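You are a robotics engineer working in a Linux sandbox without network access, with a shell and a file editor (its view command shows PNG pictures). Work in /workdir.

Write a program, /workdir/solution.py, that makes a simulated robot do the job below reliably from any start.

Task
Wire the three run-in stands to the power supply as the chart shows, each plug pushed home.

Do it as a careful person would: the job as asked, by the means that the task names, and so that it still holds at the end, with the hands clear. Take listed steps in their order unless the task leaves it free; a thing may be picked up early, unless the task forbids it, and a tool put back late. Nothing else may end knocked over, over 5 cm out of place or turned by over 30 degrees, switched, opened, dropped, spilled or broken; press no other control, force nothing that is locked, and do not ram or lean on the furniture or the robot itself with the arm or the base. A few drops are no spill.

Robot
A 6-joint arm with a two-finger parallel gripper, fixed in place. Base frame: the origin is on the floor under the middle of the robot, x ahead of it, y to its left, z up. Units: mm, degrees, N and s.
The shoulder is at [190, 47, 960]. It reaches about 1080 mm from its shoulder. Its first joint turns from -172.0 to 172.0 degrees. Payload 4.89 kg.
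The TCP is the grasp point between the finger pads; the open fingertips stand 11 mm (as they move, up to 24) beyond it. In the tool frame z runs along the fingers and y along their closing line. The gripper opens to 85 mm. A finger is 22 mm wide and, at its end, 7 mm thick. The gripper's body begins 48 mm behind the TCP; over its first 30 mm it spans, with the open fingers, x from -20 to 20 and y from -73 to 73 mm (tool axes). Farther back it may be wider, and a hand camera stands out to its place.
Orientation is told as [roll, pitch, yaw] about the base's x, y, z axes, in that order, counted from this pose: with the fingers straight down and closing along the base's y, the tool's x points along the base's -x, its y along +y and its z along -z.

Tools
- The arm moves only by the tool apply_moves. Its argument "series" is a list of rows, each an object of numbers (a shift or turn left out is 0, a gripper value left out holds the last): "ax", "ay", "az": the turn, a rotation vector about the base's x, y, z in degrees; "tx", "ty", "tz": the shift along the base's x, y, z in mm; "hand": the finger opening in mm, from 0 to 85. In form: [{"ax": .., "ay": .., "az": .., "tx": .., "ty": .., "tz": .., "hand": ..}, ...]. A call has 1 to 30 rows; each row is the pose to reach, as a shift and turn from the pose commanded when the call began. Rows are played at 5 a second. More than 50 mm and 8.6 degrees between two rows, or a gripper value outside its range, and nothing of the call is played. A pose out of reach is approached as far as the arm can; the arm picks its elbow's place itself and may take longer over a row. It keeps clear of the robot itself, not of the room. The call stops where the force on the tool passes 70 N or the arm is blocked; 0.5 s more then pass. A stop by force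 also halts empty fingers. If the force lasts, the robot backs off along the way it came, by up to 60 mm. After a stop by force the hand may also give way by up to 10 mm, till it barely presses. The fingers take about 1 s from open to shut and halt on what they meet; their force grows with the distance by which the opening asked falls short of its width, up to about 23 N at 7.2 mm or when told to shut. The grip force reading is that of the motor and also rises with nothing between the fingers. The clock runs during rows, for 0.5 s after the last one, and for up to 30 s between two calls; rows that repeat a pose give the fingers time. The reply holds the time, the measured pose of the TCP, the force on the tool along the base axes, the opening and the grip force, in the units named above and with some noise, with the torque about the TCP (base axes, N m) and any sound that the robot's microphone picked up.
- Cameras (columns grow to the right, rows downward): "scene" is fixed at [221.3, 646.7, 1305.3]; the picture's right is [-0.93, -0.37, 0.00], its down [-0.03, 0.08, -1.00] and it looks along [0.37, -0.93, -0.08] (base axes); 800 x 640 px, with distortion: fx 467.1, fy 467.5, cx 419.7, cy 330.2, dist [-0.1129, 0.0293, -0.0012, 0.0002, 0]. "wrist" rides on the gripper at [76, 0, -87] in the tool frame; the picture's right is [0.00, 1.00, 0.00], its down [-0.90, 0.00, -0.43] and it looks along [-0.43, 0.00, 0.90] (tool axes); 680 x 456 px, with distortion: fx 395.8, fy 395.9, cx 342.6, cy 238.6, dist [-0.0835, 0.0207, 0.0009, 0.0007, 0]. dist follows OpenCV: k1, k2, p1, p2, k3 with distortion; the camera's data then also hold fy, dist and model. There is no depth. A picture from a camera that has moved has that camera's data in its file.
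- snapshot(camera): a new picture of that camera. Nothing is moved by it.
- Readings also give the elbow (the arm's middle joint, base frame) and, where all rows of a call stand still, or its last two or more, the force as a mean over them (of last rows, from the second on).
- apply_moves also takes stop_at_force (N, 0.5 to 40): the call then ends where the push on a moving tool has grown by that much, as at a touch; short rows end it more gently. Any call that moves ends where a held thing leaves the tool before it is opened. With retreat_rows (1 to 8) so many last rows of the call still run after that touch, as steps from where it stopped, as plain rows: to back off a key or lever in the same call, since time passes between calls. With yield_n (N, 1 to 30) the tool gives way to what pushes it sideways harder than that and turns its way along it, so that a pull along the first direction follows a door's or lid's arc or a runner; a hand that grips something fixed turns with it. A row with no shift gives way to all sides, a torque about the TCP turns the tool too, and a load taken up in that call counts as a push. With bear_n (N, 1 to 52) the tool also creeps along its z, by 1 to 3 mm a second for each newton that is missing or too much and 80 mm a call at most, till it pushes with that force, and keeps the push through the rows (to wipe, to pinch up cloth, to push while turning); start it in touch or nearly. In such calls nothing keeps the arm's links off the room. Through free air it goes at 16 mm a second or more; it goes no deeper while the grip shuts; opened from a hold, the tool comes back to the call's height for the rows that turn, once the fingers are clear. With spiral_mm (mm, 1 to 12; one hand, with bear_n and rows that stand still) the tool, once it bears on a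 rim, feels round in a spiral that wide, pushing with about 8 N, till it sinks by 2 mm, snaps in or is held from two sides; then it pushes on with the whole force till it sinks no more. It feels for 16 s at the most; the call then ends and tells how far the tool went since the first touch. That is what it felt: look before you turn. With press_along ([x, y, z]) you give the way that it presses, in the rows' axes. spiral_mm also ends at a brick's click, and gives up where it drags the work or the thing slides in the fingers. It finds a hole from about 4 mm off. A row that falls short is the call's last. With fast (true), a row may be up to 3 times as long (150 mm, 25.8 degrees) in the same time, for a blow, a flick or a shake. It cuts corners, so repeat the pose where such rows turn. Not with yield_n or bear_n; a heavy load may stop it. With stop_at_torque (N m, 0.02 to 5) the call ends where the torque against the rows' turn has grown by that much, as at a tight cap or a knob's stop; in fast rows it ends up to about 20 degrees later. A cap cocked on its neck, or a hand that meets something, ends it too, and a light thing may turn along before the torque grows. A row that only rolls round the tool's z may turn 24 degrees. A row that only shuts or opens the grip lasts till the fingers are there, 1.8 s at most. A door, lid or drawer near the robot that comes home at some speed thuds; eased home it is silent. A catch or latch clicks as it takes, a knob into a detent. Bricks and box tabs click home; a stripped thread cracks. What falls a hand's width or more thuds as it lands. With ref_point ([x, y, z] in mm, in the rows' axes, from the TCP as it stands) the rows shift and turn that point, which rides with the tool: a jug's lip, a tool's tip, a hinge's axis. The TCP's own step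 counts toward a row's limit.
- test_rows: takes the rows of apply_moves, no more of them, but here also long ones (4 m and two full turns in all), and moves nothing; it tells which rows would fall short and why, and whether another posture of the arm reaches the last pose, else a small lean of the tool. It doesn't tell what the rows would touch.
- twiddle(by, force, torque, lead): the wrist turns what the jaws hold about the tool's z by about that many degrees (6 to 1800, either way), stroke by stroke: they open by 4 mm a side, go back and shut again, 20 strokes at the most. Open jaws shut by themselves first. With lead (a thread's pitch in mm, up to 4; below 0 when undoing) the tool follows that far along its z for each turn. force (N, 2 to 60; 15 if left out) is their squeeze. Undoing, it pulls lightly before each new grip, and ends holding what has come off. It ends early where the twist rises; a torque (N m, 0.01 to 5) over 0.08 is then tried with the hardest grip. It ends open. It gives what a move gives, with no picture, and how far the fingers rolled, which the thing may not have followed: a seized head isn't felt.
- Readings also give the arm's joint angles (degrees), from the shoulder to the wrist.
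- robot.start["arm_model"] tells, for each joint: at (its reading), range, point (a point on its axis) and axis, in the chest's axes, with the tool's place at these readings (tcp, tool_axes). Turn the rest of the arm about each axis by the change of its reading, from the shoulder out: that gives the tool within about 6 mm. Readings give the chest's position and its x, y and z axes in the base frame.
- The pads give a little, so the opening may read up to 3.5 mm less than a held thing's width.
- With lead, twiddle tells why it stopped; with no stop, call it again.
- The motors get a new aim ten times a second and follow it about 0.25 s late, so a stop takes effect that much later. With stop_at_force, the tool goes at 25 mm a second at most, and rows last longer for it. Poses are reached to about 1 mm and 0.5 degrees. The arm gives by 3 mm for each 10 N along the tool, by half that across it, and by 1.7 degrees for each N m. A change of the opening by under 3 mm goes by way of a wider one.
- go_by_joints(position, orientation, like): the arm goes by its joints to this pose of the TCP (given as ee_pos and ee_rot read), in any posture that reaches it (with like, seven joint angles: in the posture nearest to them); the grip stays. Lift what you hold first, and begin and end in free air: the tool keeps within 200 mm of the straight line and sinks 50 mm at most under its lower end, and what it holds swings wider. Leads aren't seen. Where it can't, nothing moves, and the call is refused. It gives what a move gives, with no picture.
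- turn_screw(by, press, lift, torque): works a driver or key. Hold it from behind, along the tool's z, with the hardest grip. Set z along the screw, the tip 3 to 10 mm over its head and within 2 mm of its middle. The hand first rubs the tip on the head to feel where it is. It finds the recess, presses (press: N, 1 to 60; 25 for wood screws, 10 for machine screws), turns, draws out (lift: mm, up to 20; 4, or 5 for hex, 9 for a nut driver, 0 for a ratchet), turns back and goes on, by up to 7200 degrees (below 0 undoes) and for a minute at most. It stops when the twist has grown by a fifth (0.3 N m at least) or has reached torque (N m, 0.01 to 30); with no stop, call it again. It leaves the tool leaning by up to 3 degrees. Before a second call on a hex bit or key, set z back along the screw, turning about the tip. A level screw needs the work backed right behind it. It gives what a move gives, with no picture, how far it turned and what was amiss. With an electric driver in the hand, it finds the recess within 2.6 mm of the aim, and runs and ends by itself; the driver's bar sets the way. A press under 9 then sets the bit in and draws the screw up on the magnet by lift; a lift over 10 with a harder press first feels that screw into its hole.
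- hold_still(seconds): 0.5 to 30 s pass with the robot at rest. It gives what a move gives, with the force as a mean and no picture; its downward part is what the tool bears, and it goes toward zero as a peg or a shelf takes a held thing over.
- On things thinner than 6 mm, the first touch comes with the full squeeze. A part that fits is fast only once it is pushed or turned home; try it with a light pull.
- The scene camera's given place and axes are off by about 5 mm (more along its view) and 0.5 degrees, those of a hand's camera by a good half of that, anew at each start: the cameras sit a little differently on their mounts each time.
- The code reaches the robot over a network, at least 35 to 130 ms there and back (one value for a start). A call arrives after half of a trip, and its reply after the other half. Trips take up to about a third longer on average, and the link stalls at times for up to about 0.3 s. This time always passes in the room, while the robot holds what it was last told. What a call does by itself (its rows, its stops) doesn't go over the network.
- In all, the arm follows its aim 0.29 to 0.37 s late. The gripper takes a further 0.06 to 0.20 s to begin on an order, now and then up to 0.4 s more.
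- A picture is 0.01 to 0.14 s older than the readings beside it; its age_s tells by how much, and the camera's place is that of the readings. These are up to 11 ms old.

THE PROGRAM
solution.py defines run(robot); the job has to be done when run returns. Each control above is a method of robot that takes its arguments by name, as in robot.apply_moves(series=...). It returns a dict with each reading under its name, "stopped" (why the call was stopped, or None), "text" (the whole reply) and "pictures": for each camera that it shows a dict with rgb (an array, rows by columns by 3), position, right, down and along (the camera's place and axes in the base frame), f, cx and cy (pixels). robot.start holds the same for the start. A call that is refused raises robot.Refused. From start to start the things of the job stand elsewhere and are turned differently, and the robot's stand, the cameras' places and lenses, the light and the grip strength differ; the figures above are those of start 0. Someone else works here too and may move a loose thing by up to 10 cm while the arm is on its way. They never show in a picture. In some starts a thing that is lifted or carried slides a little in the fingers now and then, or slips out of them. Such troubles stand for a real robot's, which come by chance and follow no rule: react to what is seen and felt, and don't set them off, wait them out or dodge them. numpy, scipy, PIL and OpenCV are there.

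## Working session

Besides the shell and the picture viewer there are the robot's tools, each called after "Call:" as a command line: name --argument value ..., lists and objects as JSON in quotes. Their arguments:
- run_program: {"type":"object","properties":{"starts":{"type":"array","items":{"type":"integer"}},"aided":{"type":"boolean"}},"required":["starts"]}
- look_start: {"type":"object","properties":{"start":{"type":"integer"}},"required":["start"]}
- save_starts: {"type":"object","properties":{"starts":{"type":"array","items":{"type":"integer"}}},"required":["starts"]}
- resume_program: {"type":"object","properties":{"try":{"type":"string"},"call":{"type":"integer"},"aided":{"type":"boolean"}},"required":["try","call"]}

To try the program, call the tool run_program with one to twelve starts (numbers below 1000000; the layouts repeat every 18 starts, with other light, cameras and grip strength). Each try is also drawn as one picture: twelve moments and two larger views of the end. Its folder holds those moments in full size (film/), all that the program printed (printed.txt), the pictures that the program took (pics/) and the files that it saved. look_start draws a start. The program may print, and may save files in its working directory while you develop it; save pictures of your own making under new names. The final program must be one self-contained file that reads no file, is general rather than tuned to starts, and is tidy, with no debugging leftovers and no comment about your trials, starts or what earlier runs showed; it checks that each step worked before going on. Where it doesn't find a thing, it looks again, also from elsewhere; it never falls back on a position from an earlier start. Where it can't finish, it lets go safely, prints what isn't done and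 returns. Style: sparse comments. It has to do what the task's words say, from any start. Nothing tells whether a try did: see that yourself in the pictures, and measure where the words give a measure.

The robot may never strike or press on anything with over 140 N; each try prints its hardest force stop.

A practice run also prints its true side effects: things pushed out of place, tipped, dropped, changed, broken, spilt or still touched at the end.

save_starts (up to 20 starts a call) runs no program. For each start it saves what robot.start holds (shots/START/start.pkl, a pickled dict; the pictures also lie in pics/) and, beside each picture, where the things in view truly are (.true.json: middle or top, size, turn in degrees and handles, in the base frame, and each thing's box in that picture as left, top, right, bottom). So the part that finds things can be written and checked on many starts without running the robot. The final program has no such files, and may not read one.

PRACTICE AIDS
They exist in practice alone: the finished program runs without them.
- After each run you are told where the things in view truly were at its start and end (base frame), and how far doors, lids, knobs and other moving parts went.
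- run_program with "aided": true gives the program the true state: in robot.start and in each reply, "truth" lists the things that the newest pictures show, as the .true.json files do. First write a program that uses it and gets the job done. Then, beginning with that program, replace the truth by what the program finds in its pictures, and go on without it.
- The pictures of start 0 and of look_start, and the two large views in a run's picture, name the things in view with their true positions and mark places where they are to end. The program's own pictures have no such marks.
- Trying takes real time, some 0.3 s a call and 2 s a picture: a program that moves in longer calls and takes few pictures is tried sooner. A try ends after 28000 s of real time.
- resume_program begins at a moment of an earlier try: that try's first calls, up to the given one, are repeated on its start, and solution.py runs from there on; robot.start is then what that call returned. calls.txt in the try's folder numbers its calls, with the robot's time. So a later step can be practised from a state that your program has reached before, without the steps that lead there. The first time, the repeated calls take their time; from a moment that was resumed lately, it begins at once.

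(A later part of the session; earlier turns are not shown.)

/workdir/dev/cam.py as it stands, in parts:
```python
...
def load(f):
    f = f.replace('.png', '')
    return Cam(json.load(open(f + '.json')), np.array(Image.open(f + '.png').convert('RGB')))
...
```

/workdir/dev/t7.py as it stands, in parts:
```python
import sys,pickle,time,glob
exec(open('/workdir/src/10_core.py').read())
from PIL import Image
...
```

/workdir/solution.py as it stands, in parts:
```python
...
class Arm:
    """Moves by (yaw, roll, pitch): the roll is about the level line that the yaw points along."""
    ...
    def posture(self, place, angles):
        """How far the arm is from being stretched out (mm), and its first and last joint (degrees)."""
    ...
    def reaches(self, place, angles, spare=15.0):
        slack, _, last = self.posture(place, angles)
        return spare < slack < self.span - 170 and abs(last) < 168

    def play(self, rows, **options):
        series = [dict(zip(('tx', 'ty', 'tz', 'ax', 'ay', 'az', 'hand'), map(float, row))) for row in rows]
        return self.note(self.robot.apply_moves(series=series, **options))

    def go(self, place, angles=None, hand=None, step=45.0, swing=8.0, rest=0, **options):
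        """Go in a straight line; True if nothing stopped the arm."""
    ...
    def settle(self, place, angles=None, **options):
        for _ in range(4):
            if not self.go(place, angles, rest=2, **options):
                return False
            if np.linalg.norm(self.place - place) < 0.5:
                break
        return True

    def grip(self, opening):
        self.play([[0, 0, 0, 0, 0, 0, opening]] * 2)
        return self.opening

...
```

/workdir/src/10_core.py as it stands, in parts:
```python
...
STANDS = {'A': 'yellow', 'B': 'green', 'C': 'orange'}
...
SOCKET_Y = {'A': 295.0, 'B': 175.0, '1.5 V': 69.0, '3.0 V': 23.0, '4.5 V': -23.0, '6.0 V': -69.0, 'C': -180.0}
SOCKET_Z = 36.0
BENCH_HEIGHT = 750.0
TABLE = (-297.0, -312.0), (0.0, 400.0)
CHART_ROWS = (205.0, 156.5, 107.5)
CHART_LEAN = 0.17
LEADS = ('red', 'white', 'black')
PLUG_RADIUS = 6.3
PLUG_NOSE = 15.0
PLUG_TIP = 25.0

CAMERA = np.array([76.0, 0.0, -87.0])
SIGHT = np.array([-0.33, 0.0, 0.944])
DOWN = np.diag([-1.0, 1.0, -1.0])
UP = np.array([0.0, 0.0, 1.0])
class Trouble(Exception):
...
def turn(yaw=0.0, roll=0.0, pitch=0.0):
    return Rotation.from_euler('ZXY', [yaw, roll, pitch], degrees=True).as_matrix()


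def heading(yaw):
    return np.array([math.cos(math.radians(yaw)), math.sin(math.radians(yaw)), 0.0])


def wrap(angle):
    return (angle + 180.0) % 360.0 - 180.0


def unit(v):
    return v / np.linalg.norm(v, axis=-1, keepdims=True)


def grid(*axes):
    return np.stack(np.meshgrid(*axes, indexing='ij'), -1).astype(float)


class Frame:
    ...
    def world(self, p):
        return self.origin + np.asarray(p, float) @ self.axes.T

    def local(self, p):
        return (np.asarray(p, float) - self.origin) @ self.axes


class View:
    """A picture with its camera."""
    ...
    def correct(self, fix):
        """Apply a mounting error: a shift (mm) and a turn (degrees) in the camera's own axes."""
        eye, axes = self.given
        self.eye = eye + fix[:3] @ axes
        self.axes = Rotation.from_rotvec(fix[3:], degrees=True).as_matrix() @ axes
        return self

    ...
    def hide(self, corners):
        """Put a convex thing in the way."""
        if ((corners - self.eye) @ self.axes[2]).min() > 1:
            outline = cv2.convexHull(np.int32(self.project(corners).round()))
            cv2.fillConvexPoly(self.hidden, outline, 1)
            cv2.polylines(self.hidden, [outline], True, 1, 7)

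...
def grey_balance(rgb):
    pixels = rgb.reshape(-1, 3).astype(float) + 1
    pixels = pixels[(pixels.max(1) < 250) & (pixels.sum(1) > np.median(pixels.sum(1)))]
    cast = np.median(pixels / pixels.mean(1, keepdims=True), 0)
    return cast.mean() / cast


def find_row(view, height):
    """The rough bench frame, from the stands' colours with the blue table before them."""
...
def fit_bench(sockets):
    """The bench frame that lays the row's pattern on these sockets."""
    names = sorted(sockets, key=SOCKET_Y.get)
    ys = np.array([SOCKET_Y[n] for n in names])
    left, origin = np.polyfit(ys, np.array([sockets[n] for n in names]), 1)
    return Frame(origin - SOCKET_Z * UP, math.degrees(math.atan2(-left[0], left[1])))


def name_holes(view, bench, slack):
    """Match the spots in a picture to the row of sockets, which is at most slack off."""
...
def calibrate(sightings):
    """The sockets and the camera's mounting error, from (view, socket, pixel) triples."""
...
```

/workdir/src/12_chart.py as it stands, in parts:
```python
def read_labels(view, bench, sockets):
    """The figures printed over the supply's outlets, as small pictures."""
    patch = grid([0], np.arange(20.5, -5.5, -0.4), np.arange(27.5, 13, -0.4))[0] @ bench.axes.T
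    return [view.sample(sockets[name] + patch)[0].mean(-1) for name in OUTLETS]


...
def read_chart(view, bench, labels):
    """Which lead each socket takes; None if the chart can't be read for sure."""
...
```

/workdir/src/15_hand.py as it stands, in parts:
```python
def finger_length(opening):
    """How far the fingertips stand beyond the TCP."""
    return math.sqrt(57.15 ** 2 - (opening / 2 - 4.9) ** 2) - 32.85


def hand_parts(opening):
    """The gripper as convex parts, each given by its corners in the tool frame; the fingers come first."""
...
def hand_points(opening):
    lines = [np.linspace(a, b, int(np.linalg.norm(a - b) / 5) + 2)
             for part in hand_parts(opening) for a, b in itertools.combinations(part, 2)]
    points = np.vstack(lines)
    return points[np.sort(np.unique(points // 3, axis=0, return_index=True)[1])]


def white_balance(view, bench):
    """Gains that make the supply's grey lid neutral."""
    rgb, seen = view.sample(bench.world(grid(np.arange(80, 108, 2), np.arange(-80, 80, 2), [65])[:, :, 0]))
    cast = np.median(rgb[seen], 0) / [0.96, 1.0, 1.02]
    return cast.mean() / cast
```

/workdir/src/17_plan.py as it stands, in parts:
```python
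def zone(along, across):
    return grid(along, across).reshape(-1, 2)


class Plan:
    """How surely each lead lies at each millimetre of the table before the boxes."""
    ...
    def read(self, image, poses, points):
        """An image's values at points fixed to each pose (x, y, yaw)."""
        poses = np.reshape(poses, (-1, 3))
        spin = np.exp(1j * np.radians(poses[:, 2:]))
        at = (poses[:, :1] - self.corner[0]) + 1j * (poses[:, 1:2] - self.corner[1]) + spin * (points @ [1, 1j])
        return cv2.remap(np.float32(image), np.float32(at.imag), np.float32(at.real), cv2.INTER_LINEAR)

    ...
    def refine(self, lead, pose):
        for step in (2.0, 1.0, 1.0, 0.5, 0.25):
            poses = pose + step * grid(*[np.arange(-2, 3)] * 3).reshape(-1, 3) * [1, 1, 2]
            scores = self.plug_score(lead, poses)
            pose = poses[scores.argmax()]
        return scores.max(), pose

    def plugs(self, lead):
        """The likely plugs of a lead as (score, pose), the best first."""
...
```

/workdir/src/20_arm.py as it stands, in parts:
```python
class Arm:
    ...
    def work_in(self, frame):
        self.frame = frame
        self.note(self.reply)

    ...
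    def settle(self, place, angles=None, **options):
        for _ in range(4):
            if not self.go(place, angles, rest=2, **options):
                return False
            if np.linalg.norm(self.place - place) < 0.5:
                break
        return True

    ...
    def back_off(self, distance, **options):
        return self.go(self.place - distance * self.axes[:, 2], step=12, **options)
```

```bash
cd /workdir && cat > src/30_station.py <<'EOF'


class Station:
    """The robot at the bench, working in the bench frame: finding things, looking, and keeping clear."""

    def __init__(self, robot):
        self.robot, self.arm = robot, Arm(robot)
        self.balance, self.fix = 1.0, np.zeros(6)
        self.sockets, self.wiring, self.seated = {}, {}, set()

    @property
    def bench(self):
        return self.arm.frame

    def plug_box(self, socket):
        return self.sockets[socket] + np.array([[-45, -7, -7], [0, 7, 7]])

    def clearance(self, place, angles, opening, floor=-99.0):
        points = place + hand_points(round(opening)) @ (turn(*angles) @ DOWN).T
        gap = points[:, 2].min() - floor
        for low, high in FIXTURES + [self.plug_box(socket) for socket in self.seated]:
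            if np.maximum(low - place, place - high).max() < 250:
                gap = min(gap, np.maximum(low - points, points - high).max(1).min())
        return gap

    def travel(self, place, angles, hand=None, rest=0, **options):
        """Go to a pose, over whatever stands between; True if nothing stopped the arm."""
        arm = self.arm
        opening = max(arm.opening, hand or 0)
        first, last = np.r_[arm.place, arm.angles], np.r_[place, arm.posture(place, angles)[2], angles[1:]]
        need = min(20, *(self.clearance(pose[:3], pose[3:], opening, 25) - 1 for pose in (first, last)))
        for height in (0, 110, 150, 200, 270, 350):
            way = [np.r_[pose[:2], max(pose[2], height), pose[3:]] for pose in (first, last)]
            steps = np.linspace(*way, 2 + int(np.abs((way[1] - way[0]) * [1, 1, 1, 2, 2, 2]).max() / 25))
            if all(self.clearance(pose[:3], pose[3:], opening, 25) >= need for pose in steps):
                break
        for pose, end in zip(way, (first, last)):
            if pose[2] > end[2] and not arm.go(pose[:3], pose[3:], **options):
                return False
        return arm.go(place, angles, hand, rest=rest, **options)

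    def picture(self):
        arm = self.arm
        picture = self.robot.snapshot(camera='wrist')['pictures']['wrist']
        view = View(picture, self.balance).correct(self.fix)
        for part in hand_parts(arm.opening)[:8]:
            view.hide(self.bench.world(arm.place + part @ arm.axes.T))
        return view

    def look(self, target, distance, angles):
        """A picture of a point from about this far, the hand turned as nearly so as the arm allows."""
        target = np.array(target, float)
        outward = unit((target - self.bench.local(self.arm.shoulder)) * [1, 1, 0])
        for twist, farther, lean in itertools.product((0, -20, 20, -45, 45, 180), (0, 60, 140), range(0, 48, 4)):
            ahead, left, _ = outward @ turn(angles[0] + twist)
            leaning = np.add(angles, [twist, lean * left, -lean * ahead])
            place = target - turn(*leaning) @ DOWN @ (CAMERA + (distance + farther) * SIGHT)
            if self.arm.reaches(place, leaning, 25) and self.clearance(place, leaning, 85, 25) > 25:
                break
        else:
            raise Trouble('the camera cannot be brought into place')
        if not any(self.travel(place, leaning, 85, rest=3) for _ in range(2)):
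            raise Trouble('the arm is held up')
        return self.picture()

    def first_looks(self):
        """Pictures that may show the bench, each with the height at which the stands show best."""
        arm, start = self.arm, self.arm.frame.world(self.arm.place)
        yield self.robot.start['pictures']['scene'], 30
        yield self.robot.snapshot(camera='scene')['pictures']['scene'], 30
        bearing = math.degrees(math.atan2(start[1] - arm.shoulder[1], start[0] - arm.shoulder[0]))
        for swing in (0, 35, 70, 35, 0, -35, -70):
            arm.work_in(Frame([0, 0, 0], 0))
            arm.go([*arm.place[:2], 1200])
            arm.go([*(arm.shoulder + 470 * heading(bearing + swing))[:2], 1200], [bearing + swing, 0, -10], rest=3)
            yield self.robot.snapshot(camera='wrist')['pictures']['wrist'], 50
            yield self.robot.snapshot(camera='scene')['pictures']['scene'], 30

    def find_bench(self):
        arm = self.arm
        arm.go([*arm.place[:2], max(arm.place[2], BENCH_HEIGHT + 350)])
        for picture, height in self.first_looks():
            row = find_row(View(picture, grey_balance(picture['rgb'])), height)
            if row is None:
                continue
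            arm.work_in(row)
            try:
                overview = self.look((30, 50, 50), 520, (0, 0, 0))
                overview.rgb *= np.float32(grey_balance(picture['rgb']) if height == 50 else 1)
                arm.work_in(find_row(overview, 50) or row)
                holes = name_holes(self.look((0, 55, SOCKET_Z), 420, (0, 0, -35)), self.bench, 80)
            except Trouble:
                continue
            if len(holes) >= 5:
                arm.work_in(fit_bench(holes))
                self.balance = white_balance(overview, self.bench)
                return
        raise Trouble('the stands and the supply were not found')

    def find_sockets(self):
        """Measure the sockets, and with them the camera's mounting; returns the view of the supply's face."""
        views, sightings = [], []
        for y, distance, angles in ((55, 420, (0, 0, -35)), (-40, 250, (0, 0, -42)), (-70, 270, (-30, 0, -25)),
                                    (-60, 240, (0, -15, -12)), (170, 270, (30, 0, -25)), (200, 240, (-10, 0, -12)),
                                    (220, 250, (0, 0, -42)), (60, 300, (-25, 0, -35)), (-90, 280, (20, 0, -35))):
            views.append(self.look((0, y, SOCKET_Z), distance, angles))
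            views[-1].correct(np.zeros(6))
            sightings += [(views[-1], *hole) for hole in name_holes(views[-1], self.bench, 25).items()]
            counts = Counter(name for _, name, _ in sightings)
            if len(views) >= 6 and min(counts[name] for name in SOCKET_Y) >= 2:
                sockets, self.fix, error = calibrate(sightings)
                if error < 0.5:
                    self.arm.work_in(fit_bench(sockets))
                    self.sockets = {name: np.array([*self.bench.local(place)[:2], SOCKET_Z])
                                    for name, place in sockets.items()}
                    return views[1]
                for view in views:
                    view.correct(np.zeros(6))
        raise Trouble('the sockets were not found')

    def read_wiring(self, face):
        for y, distance, yaw in ((40, 420, 0), (110, 470, 0), (-30, 470, 0), (40, 520, 20), (40, 520, -20)):
            labels = read_labels(face, self.bench, {name: self.bench.world(p) for name, p in self.sockets.items()})
            self.wiring = read_chart(self.look((170, y, 140), distance, (yaw, 0, -44)), self.bench, labels) or {}
            if self.wiring:
                return
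            face = self.look((0, 0, SOCKET_Z), 230, (yaw, 0, -45))
        raise Trouble('the chart could not be read')

    def plan_of(self, *views):
        for view, socket in itertools.product(views, self.seated):
            view.hide(self.bench.world(grid(*self.plug_box(socket).T).reshape(-1, 3)))
        return Plan(views, self.bench)

    def survey(self, count):
        """The whole table, from other places at each count."""
        ys = sorted((260, 50, -160), reverse=self.arm.place[1] > 50)
        yaw, pitch = ((0, -2), (15, -12), (-15, 6))[count % 3]
        return self.plan_of(*(self.look((-140, y, 0), 450, (yaw, 0, pitch)) for y in ys))
EOF
cat > src/40_job.py <<'EOF'


Grasp = namedtuple('Grasp', 'place angles opening plain')


def grasp_kinds():
    """Ways to take a lying plug as (plain, slide, twist, roll, pitch, opening, gap), the best first."""
    kinds = []
    for slide, twist, roll, pitch, opening, gap in itertools.product(
            (-3, -7, 1, -12, 7, 13), (0, -12, 12, 180), (0, -8, 8, -16, 16, -22, 22, -27, 27),
            (-6, -12, -18, 0, 12), (25, 19), (0.8, 4.8)):
        if abs(twist) == 12 and opening < 25:
            continue
        plain = -7 <= slide <= 1 and twist != 180 and abs(roll) <= 8 and pitch < 0 and gap < 1
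        cost = (abs(slide + 3) / 3 + min(abs(twist), 30) / 5 + abs(roll) / 4 + abs(pitch + (6 if plain else 0)) / 6
                + (opening < 25) + gap + 100 * (not plain))
        kinds.append((cost, plain, slide, twist, roll, pitch, opening, gap))
    return [kind[1:] for kind in sorted(kinds)]


def finger_zones(opening, inner, margin):
    across = np.arange(inner, opening / 2 + 7 + margin, 1.5)
    return zone(np.arange(-12, 13, 2), np.r_[across, -across])


def tool_place(pinch, angles, opening, gap):
    """Where the TCP is when the fingers straddle a point with their lowest corner this far over the table."""
    axes = turn(*angles) @ DOWN
    lowest = min((part @ axes[2]).min() for part in hand_parts(opening)[:2])
    return pinch - axes[:, 2] * (gap - lowest - pinch[2]) / -axes[2, 2]


class Job(Station):
    def __init__(self, robot):
        super().__init__(robot)
        self.kinds = grasp_kinds()
        self.setbacks = Counter()
        self.plan = None
        self.hold = None

    def entry_angles(self, socket, pitch):
        """How to turn the hand so that a plug held at this pitch can be brought to a socket."""
        for roll in (0, -6, 6, -12, 12, -18, 18, -24, 24, -30, 30, -36, 36):
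            angles = np.array([0.0, roll, pitch])
            axes = turn(*angles) @ DOWN
            home = self.sockets[socket] - [PLUG_NOSE + 2, 0, 0] - 20 * axes[:, 2]
            way = home, home - 60 * axes[:, 2], home + [-55, 0, 25]
            if (all(self.arm.reaches(place, angles, 18) for place in way)
                    and min(self.clearance(place, angles, 22) for place in way) > 2):
                return angles
        return None

    def choose_grasp(self, plan, lead, pose, socket, plain_only=False):
        arm = self.arm
        entries = {pitch: self.entry_angles(socket, pitch) for pitch in (-6, -12, -18)}
        others = np.max([mark for name, mark in plan.marks.items() if name != lead], 0)
        covered = plan.read(others - plan.marks[lead], pose, zone(np.arange(-20, 14, 2), [-3, 0, 3])).clip(0).sum() > 5

        @functools.lru_cache(maxsize=None)
        def free(slide, twist, opening):
            spot = [*pose[:2] + slide * heading(pose[2])[:2], pose[2] + twist]
            inner = PLUG_RADIUS + (4.5 if abs(twist) == 12 else 2.5)
            return (plan.read(plan.clutter, spot, finger_zones(opening, inner, 1)) > 0.6).sum() < 3

        for plain, slide, twist, roll, pitch, opening, gap in self.kinds:
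            if (plain_only and not plain) or not (gap > 4 and not covered or free(slide, twist, opening)):
                continue
            angles = np.array([pose[2] + twist, roll, pitch], float)
            pinch = np.r_[pose[:2], PLUG_RADIUS] + slide * heading(pose[2])
            place = tool_place(pinch, angles, opening, gap)
            along = (turn(*angles) @ DOWN)[:, 2]
            hover = place - HOVER * along
            if finger_length(opening) - (pinch - place) @ along < -2.2:
                continue
            if not (arm.reaches(place, angles) and arm.reaches(hover, angles)):
                continue
            if plain and (covered or entries[pitch] is None or abs(arm.posture(place, angles)[2]) > 175):
                continue
            if min(self.clearance(p, angles, opening) for p in (place, (place + hover) / 2, hover)) > 2.5:
                return Grasp(place, angles, opening, plain)
        return None

    def loose_plugs(self, plan):
        """The loose plugs as (socket, pose), in the order that keeps the slack off those still to come."""
        found = []
        for lead in LEADS:
            ends = sorted((s for s in self.wiring if self.wiring[s] == lead), key=SOCKET_Y.get)
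            open_ends = [s for s in ends if s not in self.seated]
            poses = sorted((pose for score, pose in plan.plugs(lead)[:len(open_ends)] if score > 0.4), key=lambda p: p[1])
            if len(poses) == 1 and len(open_ends) == 2 and poses[0][1] > 50:
                open_ends = open_ends[1:]
            for socket, pose in zip(open_ends, poses):
                left = socket == ends[1]
                found.append(((left, SOCKET_Y[socket] * (1 if left else -1)), socket, pose))
        return [(socket, pose) for _, socket, pose in sorted(found, key=lambda plug: plug[0])]

    def touch_down(self, place, angles):
        """Lower the hand to a place just over the table; returns by how much the table is higher than thought."""
        arm = self.arm
        along = (turn(*angles) @ DOWN)[:, 2]
        if arm.go(place - 18 * along, angles, step=15, rest=1, stop_at_force=6):
            if arm.settle(place - 6 * along, angles, stop_at_force=4):
                arm.go(place + 5 * along, angles, step=1.5, stop_at_force=2.5)
        return arm.place[2] - place[2]

    def take(self, socket, pose):
        """Look closely at a plug and take it; returns the grasp, or None."""
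        arm, lead = self.arm, self.wiring[socket]
        first = self.look([*pose[:2], 0], 270, (pose[2] * 0.7, 0, -12))
        plan = self.plan_of(first)
        near = [p for score, p in plan.plugs(lead) if score > 0.45 and np.linalg.norm(p[:2] - pose[:2]) < 25]
        grasp = near and self.choose_grasp(plan, lead, near[0], socket)
        if not grasp:
            return None
        pose = near[0]
        for _ in range(3):
            along = (turn(*grasp.angles) @ DOWN)[:, 2]
            if not self.travel(grasp.place - HOVER * along, grasp.angles, grasp.opening, rest=3):
                return None
            second = self.picture()
            score, seen = self.plan_of(second).refine(lead, pose)
            if score < 0.35 or np.linalg.norm(seen[:2] - pose[:2]) > 6:
                return None
            plan = self.plan_of(first, second)
            pose = plan.refine(lead, seen)[1]
            before, grasp = grasp, self.choose_grasp(plan, lead, pose, socket)
            if grasp is None:
                return None
            if np.abs(wrap(grasp.angles - before.angles)).max() < 5 and grasp.opening == before.opening:
                break
        if not arm.go(grasp.place - HOVER * (turn(*grasp.angles) @ DOWN)[:, 2], grasp.angles, grasp.opening):
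            return None
        gap = grasp.place[2] + min((part @ arm.axes[2]).min() for part in hand_parts(grasp.opening)[:2])
        if gap < 2:
            rise = self.touch_down(grasp.place - gap * UP, grasp.angles)
            log('touch', round(rise, 1))
            if abs(rise) > 3:
                self.let_go()
                return None
            arm.work_in(Frame(self.bench.origin + rise * UP, self.bench.yaw))
        arm.settle(grasp.place, grasp.angles, stop_at_force=4)
        width = arm.grip(0)
        self.hold = (np.r_[pose[:2], PLUG_RADIUS] - arm.place) @ arm.axes * [1, 0, 1]
        log('grip', width, self.hold.round(1))
        if not 2 * PLUG_RADIUS - 2.5 < width < 2 * PLUG_RADIUS + 1.2:
            self.let_go()
            return None
        return grasp

    def let_go(self):
        arm = self.arm
        if arm.opening < 18:
            arm.grip(22)
        self.hold = None
        arm.back_off(HOVER, stop_at_force=10)

    def holding(self):
        return self.arm.opening > 2 * PLUG_RADIUS - 3

    def free_spot(self, socket, pose):
        """The nearest place to lay a plug where a plain grasp will do."""
        plan, lead = self.plan, self.wiring[socket]
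        spots = grid(np.arange(-255, -70, 15), np.arange(-270, 365, 15), wrap(pose[2]) * np.array([1, 0.75, 0.5]))
        spots = spots.reshape(-1, 3)
        shift = spots[:, :2] - pose[:2]
        cost = (np.linalg.norm(shift, axis=1) + 0.7 * np.maximum(-shift @ heading(pose[2])[:2], 0)
                + 0.5 * np.abs(spots[:, 2] - wrap(pose[2])) + 200 * (np.linalg.norm(shift, axis=1) < 40)
                + 20 * (plan.read(plan.clutter, spots, zone(np.arange(-24, 33, 2), np.arange(-30, 31, 2))) > 0.5).sum(1))
        for end in self.seated:
            if self.wiring[end] == lead:
                cost += 10 * np.maximum(np.linalg.norm(spots[:, :2] - self.sockets[end][:2], axis=1) - 400, 0)
        for spot in spots[np.argsort(cost)[:300:3]]:
            if self.choose_grasp(plan, lead, spot, socket, True):
                return spot
        return spots[cost.argmin()]

    def lay_down(self, socket):
        """Put the plug in the hand on a free part of the table."""
        arm = self.arm
        flipped = self.flipped
        plug = arm.place + arm.axes @ self.hold
        spot = self.free_spot(socket, np.r_[plug[:2], arm.angles[0] + flipped])
        log('lay', spot)
        for roll in (0, arm.angles[1]):
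            angles = np.array([spot[2] + flipped, roll, arm.angles[2]])
            place = np.r_[spot[:2], PLUG_RADIUS] - turn(*angles) @ DOWN @ self.hold
            if arm.reaches(place, angles):
                break
        height = max(arm.place[2] - place[2], 35)
        arm.go(place + height * UP, angles, stop_at_force=6)
        if arm.go([*arm.place[:2], place[2] + 8], stop_at_force=4):
            arm.go([*arm.place[:2], place[2] - 2], step=2, stop_at_force=2.5)
        self.let_go()

    def plug_in(self, socket, pitch):
        """Carry the plug to its socket and push it home; True if it snapped in."""
        arm = self.arm
        angles = self.entry_angles(socket, pitch)

        def at(x, z=0):
            return self.sockets[socket] + [x, 0, z] - turn(*angles) @ DOWN @ self.hold

        if not (self.travel(at(-70, 25), angles, stop_at_force=6) and self.holding()
                and arm.settle(at(-PLUG_TIP - 8), angles, stop_at_force=6) and self.holding()):
            return False
        self.picture()
        for reach in (4, 8):
            arm.go(at(-PLUG_NOSE), angles, step=2, stop_at_force=3)
            heard = arm.reply['text']
            log('met', (arm.place - at(0)).round(1))
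            arm.play([(np.zeros(3), np.zeros(3), None)] * 3, bear_n=15, spiral_mm=reach,
                     press_along=self.bench.axes[:, 0].tolist())
            depth = (arm.place + arm.axes @ self.hold - self.sockets[socket])
            log('pushed', depth.round(1), 'snap' in heard + arm.reply['text'])
            if 'snap' in heard + arm.reply['text']:
                return True
            arm.settle(at(-PLUG_TIP - 8), angles, stop_at_force=15)
            if not self.holding():
                break
        return False

    def connect(self, socket, pose):
        arm = self.arm
        grasp = self.take(socket, pose)
        if grasp is None:
            return False
        log('grasp', socket, pose.round(), grasp.angles.round(), grasp.opening, grasp.plain)
        self.flipped = 180 * (abs(wrap(grasp.angles[0] - pose[2])) > 90)
        lifted = arm.back_off(55 if grasp.plain else 20, stop_at_force=6) and self.holding()
        if lifted and grasp.plain and self.plug_in(socket, grasp.angles[2]):
            self.seated.add(socket)
            self.let_go()
            self.picture()
            self.look(self.sockets[socket] - [15, 0, 0], 200, (0, 0, 12))
            return True
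        if self.holding():
            self.lay_down(socket)
        else:
            self.let_go()
        return False

    def wire(self):
        for count in range(30):
            if len(self.seated) == len(self.wiring):
                return
            self.plan = self.survey(sum(self.setbacks.values()))
            options = []
            for rank, (socket, pose) in enumerate(self.loose_plugs(self.plan)):
                grasp = self.choose_grasp(self.plan, self.wiring[socket], pose, socket)
                log(' option', socket, pose.round(), grasp and grasp.plain)
                if grasp:
                    options.append((rank + 3 * self.setbacks[socket] + 6 * (not grasp.plain), socket, pose))
            if not options:
                self.setbacks[None] += 1
                if self.setbacks[None] > 2:
                    return
                continue
            _, socket, pose = min(options, key=lambda option: option[0])
            if not self.connect(socket, pose):
                self.setbacks[socket] += 1


def run(robot):
    job = Job(robot)
    try:
        job.find_bench()
        job.read_wiring(job.find_sockets())
        job.wire()
    except (Trouble, robot.Refused) as trouble:
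        print('Stopped:', trouble)
    missing = [f'{job.wiring[s]} lead in {s}' for s in job.wiring if s not in job.seated]
    print('Not done: ' + ', '.join(missing) if missing or not job.wiring else 'All plugs are home.')
EOF
python - <<'EOF'
s=open('/workdir/src/10_core.py').read()
s=s.replace("CHART_ROWS =","""FIXTURES = [np.array(box, float) for box in (
    [(0, -100, 0), (120, 100, 65)], [(135, -220, 0), (300, 340, 315)],
    *([(0, SOCKET_Y[s] - 45, 0), (120, SOCKET_Y[s] + 45, 60)] for s in STANDS),
    *([(6, SOCKET_Y[s] - 20, 0), (135, SOCKET_Y[s] + 20, 98)] for s in STANDS))]
CHART_ROWS =""").replace("CAMERA =","HOVER = 65.0\nCAMERA =")
open('/workdir/src/10_core.py','w').write(s)
EOF
cat > dev/tail.py <<'EOF'


import pickle as _pk, time as _time, traceback as _tb
np.set_printoptions(suppress=True, linewidth=200, precision=2)
_S = {'n': 0, 'f': None, 'job': None, 'pics': []}
def log(*a):
    if _S['f']: print('##', *a, file=_S['f'], flush=True)
class _Spy:
    def __init__(self, robot): self._r = robot; self.start = robot.start; self.Refused = robot.Refused
    def __getattr__(self, name):
        f = getattr(self._r, name)
        def call(**k):
            r = f(**k); _S['n'] += 1; job = _S['job']
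            o = {a: b for a, b in k.items() if a not in ('series', 'press_along')}
            s = '%d %.1f %s%s %s' % (_S['n'], r.get('time', 0), name[:5], len(k.get('series', '')) or '', ' '.join('%s=%s' % (a[:6], b) for a, b in o.items()))
            if name != 'snapshot':
                b = job.bench
                t = [l for l in r['text'].split('\n') if l.split(':')[0] not in ('time', 'ee_pos', 'ee_rot', 'wrist_force', 'mean force', 'torque', 'gripper_width', 'grip_force', 'joint angles', 'elbow', 'chest position', 'chest axes')]
                ang = Rotation.from_matrix(b.axes.T @ Rotation.from_euler('xyz', r['ee_rot'], degrees=True).as_matrix()).as_euler('ZXY', degrees=True)
                s += ' p%s a%s F%s w%.1f %s' % (b.local(r['ee_pos']).round(1), ang.round(1), (np.array(r.get('mean force') or r['wrist_force']) @ b.axes).round(1), r['gripper_width'], ' | '.join(x[:90] for x in t))
            else:
                tr = [(t['name'].split()[0], job.bench.local(t['centre']), t.get('yaw'), t.get('tilt')) for t in r.get('truth') or [] if 'plug' in t['name']]
                _S['pics'].append(dict(n=_S['n'], place=job.arm.place, axes=job.arm.axes, opening=job.arm.opening, bench=(job.bench.origin, job.bench.yaw), fix=job.fix, balance=job.balance, seated=set(job.seated), hold=job.hold, sockets=job.sockets, truth=tr, cam={a: b for a, b in r['pictures'][k['camera']].items() if a != 'rgb'}))
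                if job.hold is not None and tr:
                    q = min(tr, key=lambda t: np.linalg.norm(t[1] - job.arm.place))
                    s += ' true hold %s (believed %s) tilt %s' % (((q[1] - job.arm.place) @ job.arm.axes).round(1), job.hold.round(1), q[3])
            print(s, file=_S['f'], flush=True)
            return r
        return call
_run, _init = run, Station.__init__
def _init2(self, robot):
    _init(self, robot); _S['job'] = self; self.hold = None
Station.__init__ = _init2
def run(robot):
    _S['f'] = open('log.txt', 'w'); t = _time.process_time()
    try: _run(_Spy(robot))
    except Exception: print(_tb.format_exc()[-900:])
    job = _S['job']
    _pk.dump(dict(pics=_S['pics'], wiring=job.wiring, sockets=job.sockets, bench=(job.bench.origin, job.bench.yaw)), open('state.pkl', 'wb'))
    print('calls', _S['n'], 'setbacks', dict(job.setbacks), 'cpu', round(_time.process_time() - t))
EOF
cat > dev/build.sh <<'EOF'
cd /workdir; cat src/*.py dev/tail.py > solution.py; python -c "import ast;ast.parse(open('solution.py').read())"
EOF
sh dev/build.sh; python - <<'EOF'
import pickle,time
exec(open('/workdir/solution.py').read())
class R: start=pickle.load(open('/workdir/shots/0/start.pkl','rb'))
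j=Job(R()); print(len(j.kinds),len(hand_points(25)))
t=time.time(); 
for i in range(20): j.clearance(np.array([-50,0,30.]),[0,0,0],25)
print((time.time()-t)/20)
import json,glob
print(open(glob.glob('/workdir/shots/0/pics/*scene.true.json')[0]).read()[:600])
EOF
```

```text
3240 3610
0.0009555697441101074
{"time_s": 0.0, "things": [{"name": "red lead", "centre": [485.0, -545.0, 751.0], "corners": [[465.0, -319.0, 754.0], [465.0, -319.0, 754.0], [498.0, -772.0, 754.0], [498.0, -772.0, 754.0]], "top_z": 754.0, "box": [479, 463, 508, 533]}, {"name": "red plug", "centre": [464.0, -296.0, 754.0], "size": [12.0, 12.0, 50.0], "yaw": 4.0, "tilt": 90, "foot_top_z": [748.0, 761.0], "box": [474, 531, 482, 543]}, {"name": "red plug", "centre": [499.0, -794.0, 754.0], "size": [12.0, 12.0, 50.0], "yaw": -176.0, "tilt": 90, "foot_top_z": [748.0, 761.0]}, {"name": "white lead", "centre": [557.0, -430.0, 751.0]
```

Call:
run_program --starts '[0]' --aided true

```text
start 0: the program ran to its end; ended at 408 s after 229 calls; force stops 0; side effects: none; picture: runs/008_start0/film.png
truly, at the start (base frame, mm): red lead middle [485.0, -545.0, 751.0]; red plug middle [464.0, -296.0, 754.0], turned 4.0 degrees; red plug middle [499.0, -794.0, 754.0], turned -176.0 degrees; white lead middle [557.0, -430.0, 751.0]; white plug middle [550.0, -181.0, 754.0], turned 1.0 degrees; white plug middle [556.0, -681.0, 754.0], turned -179.0 degrees; black lead middle [574.0, -523.0, 752.0]; black plug middle [576.0, -270.0, 754.0], turned -4.0 degrees; black plug middle [539.0, -768.0, 754.0], turned 176.0 degrees
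truly, at the end (base frame, mm): red lead middle [576.0, -410.0, 767.0]; red plug middle [685.0, -250.0, 785.0], turned -104.0 degrees; red plug middle [685.0, -568.0, 784.0], turned -164.0 degrees; white lead middle [563.0, -491.0, 762.0]; white plug middle [685.0, -370.0, 784.0], turned -106.0 degrees; white plug middle [685.0, -614.0, 784.0], turned 78.0 degrees; black lead middle [558.0, -619.0, 765.0]; black plug middle [685.0, -522.0, 785.0], turned -155.0 degrees; black plug middle [685.0, -725.0, 784.0], turned 82.0 degrees; run-in chart middle [889.0, -501.0, 902.0], turned -90.0 degrees
All plugs are home.
calls 229 setbacks {} cpu 7
```

View /workdir/runs/008_start0/film.png

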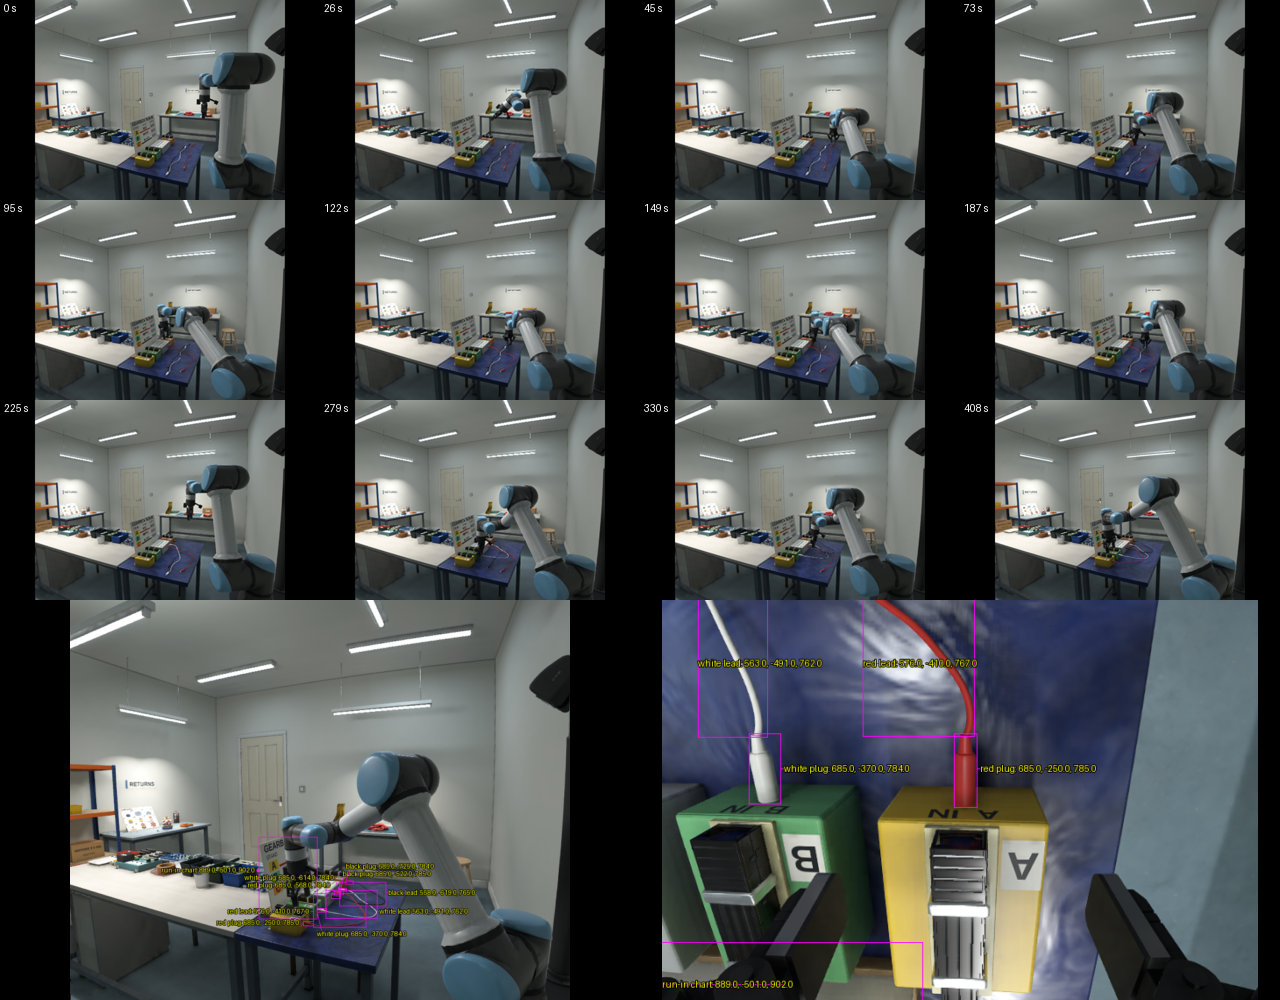

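```bash
cd /workdir; sed -n 20,125p runs/008_start0/log.txt | cut -c1-230; grep -E "^## (touch|grip|met|pushed|grasp)|true hold" runs/008_start0/log.txt | tail -36 | cut -c1-150
```

```text
20 29.1 apply10  p[-226.8 -162.8  330.9] a[ 0.2  0.1 -2.1] F[-0.9 -0.   0.6] w85.1 joints allow a turn about the tool's z of: [240.0, -100.0]
21 0.0 snaps camera=wrist
22 31.5 apply8  p[-225.    50.2  337.6] a[-0.4  0.  -2.2] F[-0.2  0.6  0. ] w85.1 joints allow a turn about the tool's z of: [230.0, -110.0]
23 0.0 snaps camera=wrist
24 34.0 apply8  p[-221.3  264.5  335.6] a[ 0.2 -0.1 -1.7] F[ 0.   0.6 -0.3] w85.1 joints allow a turn about the tool's z of: [220.0, -120.0]
25 0.0 snaps camera=wrist
##  option 4.5 V [-200. -248.  -85.] True
##  option 6.0 V [-142. -134.  -88.] False
##  option C [-162. -222.  -92.] True
##  option 3.0 V [-126.  274.   81.] False
##  option B [-148.  365.   88.] True
##  option A [-235.  248.   92.] True
26 38.3 apply15  p[-224.6 -206.5  160.3] a[-59.4  -0.1 -12.1] F[ 0.2 -0.8  0.2] w85.1 joints allow a turn about the tool's z of: [180.0, -160.0]
27 0.0 snaps camera=wrist
28 40.6 apply7  p[-201.6 -240.8   92.1] a[-84.2   0.1  -6.1] F[-0.1  0.   0.2] w24.9 joints allow a turn about the tool's z of: [160.0, -190.0]
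29 0.0 snaps camera=wrist
30 41.8 apply1  p[-203.1 -237.    90. ] a[-85.3   0.1  -6.1] F[ 1.4 -0.1 -0.2] w24.9 joints allow a turn about the tool's z of: [150.0, -190.0]
31 44.7 apply5 stop_a=6 p[-201.1 -240.5   41. ] a[-85.8   0.1  -6. ] F[-0.  -0.2 -0.1] w24.9 joints allow a turn about the tool's z of: [150.0, -190.0]
32 46.3 apply3 stop_a=4 p[-202.1 -243.5   31.4] a[-85.5   0.   -5.7] F[-0.1  0.3 -0.3] w24.9 joints allow a turn about the tool's z of: [150.0, -190.0]
33 47.6 apply3 stop_a=4 p[-201.3 -242.2   31.6] a[-85.5  -0.2  -6.2] F[ 0. -0.  0.] w24.9 joints allow a turn about the tool's z of: [150.0, -190.0]
34 49.0 apply3 stop_a=4 p[-201.9 -243.6   30.7] a[-85.5  -0.2  -6.2] F[ 0.2 -0.2  0.5] w24.9 joints allow a turn about the tool's z of: [150.0, -190.0]
35 50.4 apply3 stop_a=4 p[-201.8 -242.5   30.1] a[-85.5   0.1  -5.6] F[0.2 0.1 0.1] w24.9 joints allow a turn about the tool's z of: [150.0, -190.0]
36 52.2 apply7 stop_a=2.5 p[-202.3 -241.9   24.8] a[-85.4   0.2  -6. ] F[-0.1  0.2  1. ] w24.9 joints allow a turn about the tool's z of: [150.0, -190.0] | stopped in row 6: the force on the tool changed by as much as was asked; t
## touch -0.0
37 53.6 apply3 stop_a=4 p[-201.5 -243.6   25.1] a[-85.4   0.2  -6. ] F[-0.2  0.2  0.4] w24.9 joints allow a turn about the tool's z of: [150.0, -190.0]
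38 54.9 apply3 stop_a=4 p[-200.5 -243.3   26.2] a[-85.5  -0.3  -6.2] F[-0.4 -0.1 -0. ] w24.9 joints allow a turn about the tool's z of: [150.0, -190.0]
39 56.3 apply3 stop_a=4 p[-202.4 -243.6   25.7] a[-85.9   0.2  -6. ] F[-0.2 -0.1  0.2] w24.9 joints allow a turn about the tool's z of: [150.0, -190.0]
40 57.7 apply3 stop_a=4 p[-200.5 -243.1   25. ] a[-85.2  -0.2  -5.7] F[0.3 0.1 0. ] w24.9 joints allow a turn about the tool's z of: [150.0, -190.0]
41 59.2 apply2  p[-200.5 -243.1   25.1] a[-85.2  -0.2  -5.7] F[ 0.1 -0.   0.1] w12.5 joints allow a turn about the tool's z of: [150.0, -190.0]
## grip 12.5 [-3.2 -0.  19.2]
## grasp 4.5 V [-200. -248.  -85.] [-86.   0.  -6.] 25 True
42 62.2 apply5 stop_a=6 p[-201.6 -235.7   81.5] a[-85.2  -0.2  -5.7] F[-0.  -0.4  0.2] w12.5 joints allow a turn about the tool's z of: [150.0, -190.0]
43 72.9 apply13 stop_a=6 p[-74.4 -24.3  79.7] a[-0.2 -0.2 -6. ] F[0.7 0.3 0.1] w12.5 joints allow a turn about the tool's z of: [230.0, -110.0]
44 75.8 apply3 stop_a=6 p[-38.7 -23.6  54. ] a[ 0.2  0.1 -6.4] F[ 0.3  0.1 -0. ] w12.5 joints allow a turn about the tool's z of: [230.0, -120.0]
45 77.2 apply3 stop_a=6 p[-38.7 -23.3  54.9] a[-0.2  0.4 -5.7] F[-0.1  0.2 -0.1] w12.5 joints allow a turn about the tool's z of: [220.0, -120.0]
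46 78.5 apply3 stop_a=6 p[-37.7 -23.2  55.9] a[-0.2 -0.1 -5.9] F[ 0.6  0.3 -0.4] w12.5 joints allow a turn about the tool's z of: [230.0, -120.0]
47 79.9 apply3 stop_a=6 p[-37.3 -21.1  53.9] a[ 0.3 -0.1 -5.9] F[ 0.1 -0.1 -0.3] w12.5 joints allow a turn about the tool's z of: [230.0, -120.0]
48 0.0 snaps camera=wrist true hold [-4.1  0.1 19.3] (believed [-3.2 -0.  19.2]) tilt 90
49 82.0 apply9 stop_a=3 p[-28.6 -23.1  54.7] a[ 0.2 -0.1 -6. ] F[0.3 0.1 0.3] w12.5 joints allow a turn about the tool's z of: [220.0, -120.0] | stopped in row 7: the force on the tool changed by as much as was asked; the commande
## met [-23.6  -0.1  -0.1]
50 88.7 apply3 bear_n=15 spiral=4 p[-21.  -23.3  55.3] a[-0.1  0.4 -5.5] F[-6.9 -0.5  0. ] w12.5 joints allow a turn about the tool's z of: [220.0, -120.0] | the tool went since the first touch: [6.1, 0.2, 0.2] | heard: snap | sto
## pushed [-16.2  -0.1   0.5] True
51 90.1 apply2  p[-22.2 -23.5  55.4] a[-0.1  0.4 -5.5] F[0.5 0.2 0.1] w22.1 joints allow a turn about the tool's z of: [220.0, -120.0]
52 93.4 apply6 stop_a=10 p[-26.9 -23.7 120.3] a[-0.1  0.4 -5.5] F[-1.  -0.2  0.2] w22.1 joints allow a turn about the tool's z of: [220.0, -120.0]
53 0.0 snaps camera=wrist
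54 95.5 apply6  p[  9.8 -18.  133.6] a[ 0.  -2.6  8.8] F[-0.4  0.2  0.4] w85.0 joints allow a turn about the tool's z of: [220.0, -120.0]
55 0.0 snaps camera=wrist
56 98.5 apply11  p[-222.8 -156.   339.5] a[-0.1  0.1 -1.8] F[0.1 0.  0.3] w85.0 joints allow a turn about the tool's z of: [240.0, -100.0]
57 0.0 snaps camera=wrist
58 101.0 apply8  p[-223.9   46.6  337.3] a[-0.1 -0.1 -1.9] F[0.2 0.5 0.1] w85.0 joints allow a turn about the tool's z of: [230.0, -110.0]
59 0.0 snaps camera=wrist
60 103.5 apply8  p[-225.3  260.2  330.5] a[-0.1 -0.1 -1.9] F[-0.1  0.6 -0.2] w85.0 joints allow a turn about the tool's z of: [220.0, -120.0]
61 0.0 snaps camera=wrist
##  option 6.0 V [-143. -134.  -88.] False
##  option C [-162. -222.  -92.] True
##  option 3.0 V [-125.  275.   82.] False
##  option B [-148.  366.   90.] True
##  option A [-232.  286.   66.] True
62 107.5 apply14  p[-182.4 -179.9  163.5] a[-64.7  -0.1 -12.4] F[ 0.2 -0.8  0.2] w85.0 joints allow a turn about the tool's z of: [170.0, -170.0]
63 0.0 snaps camera=wrist
64 110.0 apply8  p[-160.9 -211.3   87.8] a[-92.9   0.1  -5.9] F[ 0.3 -0.3 -0.1] w24.9 joints allow a turn about the tool's z of: [140.0, -200.0]
65 0.0 snaps camera=wrist
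66 111.2 apply1  p[-160.3 -210.1   90. ] a[-92.8   0.1  -5.9] F[ 1.1  1.3 -0.7] w24.9 joints allow a turn about the tool's z of: [140.0, -200.0]
67 114.1 apply5 stop_a=6 p[-162.8 -214.5   42.7] a[-93.3   0.1  -5.9] F[-0.3  0.4  0.6] w24.9 joints allow a turn about the tool's z of: [140.0, -200.0]
68 115.7 apply3 stop_a=4 p[-160.7 -215.6   30.9] a[-93.3   0.1  -5.9] F[ 0.3 -0.2 -0.1] w24.9 joints allow a turn about the tool's z of: [140.0, -200.0]
69 117.1 apply3 stop_a=4 p[-161.2 -217.2   30.9] a[-92.8  -0.4  -6.1] F[ 0.  -0.3 -0.2] w24.9 joints allow a turn about the tool's z of: [140.0, -200.0]
70 118.5 apply3 stop_a=4 p[-160.5 -216.9   31.1] a[-92.9   0.1  -5.9] F[ 0.2  0.  -0. ] w24.9 joints allow a turn about the tool's z of: [140.0, -200.0]
71 119.8 apply3 stop_a=4 p[-160.5 -216.9   31.1] a[-93.4   0.1  -5.9] F[-0. -0.  0.] w24.9 joints allow a turn about the tool's z of: [140.0, -200.0]
72 121.6 apply8 stop_a=2.5 p[-162.1 -217.8   24.9] a[-93.4   0.   -5.9] F[-0.1  0.6  0. ] w24.9 joints allow a turn about the tool's z of: [140.0, -200.0] | stopped in row 6: the force on the tool changed by as much as was asked; 
## touch 0.0
73 123.0 apply3 stop_a=4 p[-160.5 -217.1   25.9] a[-92.8   0.3  -6.4] F[0.1 0.2 0.3] w24.9 joints allow a turn about the tool's z of: [140.0, -200.0]
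74 124.3 apply3 stop_a=4 p[-161.3 -217.3   25.7] a[-92.8  -0.4  -6.1] F[0.  0.1 0.1] w24.9 joints allow a turn about the tool's z of: [140.0, -200.0]
75 125.9 apply2  p[-161.3 -217.3   25.7] a[-92.8  -0.4  -6.1] F[ 0.2 -0.  -0. ] w12.4 joints allow a turn about the tool's z of: [140.0, -200.0]
## grip 12.4 [-2.9  0.  19.8]
## grasp C [-162. -222.  -92.] [-93.   0.  -6.] 25 True
76 128.9 apply5 stop_a=6 p[-161.6 -211.9   80.6] a[-92.8  -0.4  -6.2] F[ 0.5 -0.6  0. ] w12.4 joints allow a turn about the tool's z of: [140.0, -200.0]
77 133.4 apply15 stop_a=6 p[ -74.3 -173.    79.9] a[ -0.2 -11.8  -5.6] F[-0.7 -0.5  0.2] w12.4 joints allow a turn about the tool's z of: [230.0, -110.0]
78 136.3 apply3 stop_a=6 p[ -40.3 -179.9   54.1] a[  0.1 -12.1  -6.3] F[-0.  -0.1  0. ] w12.4 joints allow a turn about the tool's z of: [230.0, -110.0]
79 137.7 apply3 stop_a=6 p[ -37.1 -174.9   55.2] a[  0.3 -11.8  -5.7] F[-0.3 -0.1 -0.2] w12.4 joints allow a turn about the tool's z of: [230.0, -110.0]
80 139.0 apply3 stop_a=6 p[ -37.  -175.8   55.1] a[ -0.1 -12.1  -5.8] F[ 0.2 -0.2 -0.2] w12.4 joints allow a turn about the tool's z of: [230.0, -110.0]
81 140.4 apply3 stop_a=6 p[ -39.2 -175.7   55.1] a[ -0.3 -11.9  -6.3] F[ 0.  -0.1 -0.3] w12.4 joints allow a turn about the tool's z of: [230.0, -110.0]
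82 0.0 snaps camera=wrist true hold [-3.7 -0.2 20.1] (believed [-2.9  0.  19.8]) tilt 90
83 142.6 apply10 stop_a=3 p[ -28.5 -175.7   55.2] a[ -0.2 -12.2  -6.2] F[ 0.2 -3.3 -0.5] w12.4 joints allow a turn about the tool's z of: [230.0, -110.0] | stopped in row 8: the force on the tool changed by as much as was asked; t
## met [-23.4   0.2   0.2]
84 149.2 apply3 bear_n=15 spiral=4 p[ -20.7 -176.6   56.2] a[  0.5 -10.9  -3.8] F[-7.  -2.1 -0. ] w12.4 joints allow a turn about the tool's z of: [230.0, -110.0] | the tool went since the first touch: [6.5, -0.6, 0.9] | heard: sn
## pushed [-16.4  -0.3   1. ] True
85 150.5 apply2  p[ -20.8 -176.6   56.2] a[  0.4 -10.9  -3.8] F[ 0.  -0.1 -0. ] w21.8 joints allow a turn about the tool's z of: [230.0, -110.0]
86 153.9 apply6 stop_a=10 p[ -26.1 -164.6  119.9] a[  0.5 -10.9  -3.8] F[-0.5  0.2 -1.1] w21.8 joints allow a turn about the tool's z of: [230.0, -110.0]
87 0.0 snaps camera=wrist
88 155.8 apply5  p[ -12.8 -148.1  133.6] a[ -0.  -18.1  -3.7] F[-0.4 -0.3  0.2] w85.1 joints allow a turn about the tool's z of: [230.0, -120.0]
89 0.0 snaps camera=wrist
90 158.6 apply10  p[-221.5 -160.2  333.2] a[-0.1 -0.2 -2. ] F[-0.5  0.7  0.3] w85.1 joints allow a turn about the tool's z of: [240.0, -100.0]
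91 0.0 snaps camera=wrist
92 161.1 apply8  p[-222.5   48.5  338.9] a[-0.1 -0.  -2. ] F[-0.4  0.4 -0.5] w85.1 joints allow a turn about the tool's z of: [230.0, -110.0]
93 0.0 snaps camera=wrist
94 163.5 apply8  p[-225.8  260.1  335.7] a[ 0.  0. -2.] F[-0.2  0.5 -0.2] w85.1 joints allow a turn about the tool's z of: [220.0, -120.0]
95 0.0 snaps camera=wrist
##  option 6.0 V [-142. -134.  -88.] True
##  option 3.0 V [-124.  270.   78.] False
##  option B [-148.  365.   88.] True
##  option A [-232.  286.   68.] True
96 167.3 apply13  p[-169.4  -92.5  158. ] a[-61.    0.1 -12.1] F[ 0.3 -0.8  0.1] w85.1 joints allow a turn about the tool's z of: [170.0, -170.0]
97 0.0 snaps camera=wrist
98 169.9 apply8  p[-140.7 -121.6   90.6] a[-87.6   0.   -5.9] F[ 0.  -0.1 -0.2] w25.3 joints allow a turn about the tool's z of: [150.0, -200.0]
99 0.0 snaps camera=wrist
100 171.1 apply1  p[-142.4 -125.6   89.8] a[-88.1   0.   -5.9] F[ 0.1 -0.1  0.7] w25.3 joints allow a turn about the tool's z of: [150.0, -200.0]
## touch -0.0
## grip 12.5 [-3.2 -0.  19.2]
## grasp 4.5 V [-200. -248.  -85.] [-86.   0.  -6.] 25 True
48 0.0 snaps camera=wrist true hold [-4.1  0.1 19.3] (believed [-3.2 -0.  19.2]) tilt 90
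## met [-23.6  -0.1  -0.1]
## pushed [-16.2  -0.1   0.5] True
## touch 0.0
## grip 12.4 [-2.9  0.  19.8]
## grasp C [-162. -222.  -92.] [-93.   0.  -6.] 25 True
82 0.0 snaps camera=wrist true hold [-3.7 -0.2 20.1] (believed [-2.9  0.  19.8]) tilt 90
## met [-23.4   0.2   0.2]
## pushed [-16.4  -0.3   1. ] True
## touch 0.1
## grip 12.6 [-2.7  0.  19.9]
## grasp 6.0 V [-142. -134.  -88.] [-88.   0.  -6.] 25 True
117 0.0 snaps camera=wrist true hold [-2.1 -0.3 19.9] (believed [-2.7  0.  19.9]) tilt 90
## met [-21.7   0.   -0. ]
## pushed [-14.6  -0.    0.5] True
## touch -0.3
## grip 12.0 [-3.3 -0.  19.7]
## grasp B [-148.  364.   86.] [85.  0. -6.] 25 True
153 0.0 snaps camera=wrist true hold [-1.5 -0.  19.7] (believed [-3.3 -0.  19.7]) tilt 90
## met [-22.8  -0.4  -0.4]
## pushed [-13.7  -0.2   0.6] True
## touch 0.4
## grip 12.2 [-3.2  0.  20. ]
## grasp 3.0 V [-124.  269.   80.] [80.  0. -6.] 25 True
189 0.0 snaps camera=wrist true hold [-3.7  0.4 20.4] (believed [-3.2  0.  20. ]) tilt 90
## met [-22.1  -0.5  -0.2]
## pushed [-15.6  -0.1   0.4] True
## touch -0.2
## grip 12.4 [-3.5  0.  20. ]
## grasp A [-232.  286.   68.] [66.  0. -6.] 25 True
222 0.0 snaps camera=wrist true hold [-3.5  0.3 19.8] (believed [-3.5  0.  20. ]) tilt 90
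## met [-23.8   0.4  -0.1]
## pushed [-14.7   0.5   0.8] True
```

```bash
cd /workdir && python - <<'EOF'
s=open('src/20_arm.py').read()
s=s.replace("        for _ in range(4):\n            if not self.go(place, angles, rest=2","        for _ in range(3):\n            if not self.go(place, angles, rest=2").replace("place) < 0.5:","place) < 1.3:")
open('src/20_arm.py','w').write(s)
s=open('dev/tail.py').read()
s=s.replace("'chest axes')]","'chest axes') and not l.startswith('joints allow')]").replace("x[:90] for x in t","x.replace('the force on the tool changed by as much as was asked', 'TOUCH').split('; the commanded')[0][:140] for x in t")
open('dev/tail.py','w').write(s)
s=open('src/40_job.py').read()
s=s.replace("return self.sockets[socket] + [x, 0, z] -","return self.sockets[socket] + [x, 0, z + 0.5] -")
open('src/40_job.py','w').write(s)
EOF
sh dev/build.sh
```

```text
(no output)
```

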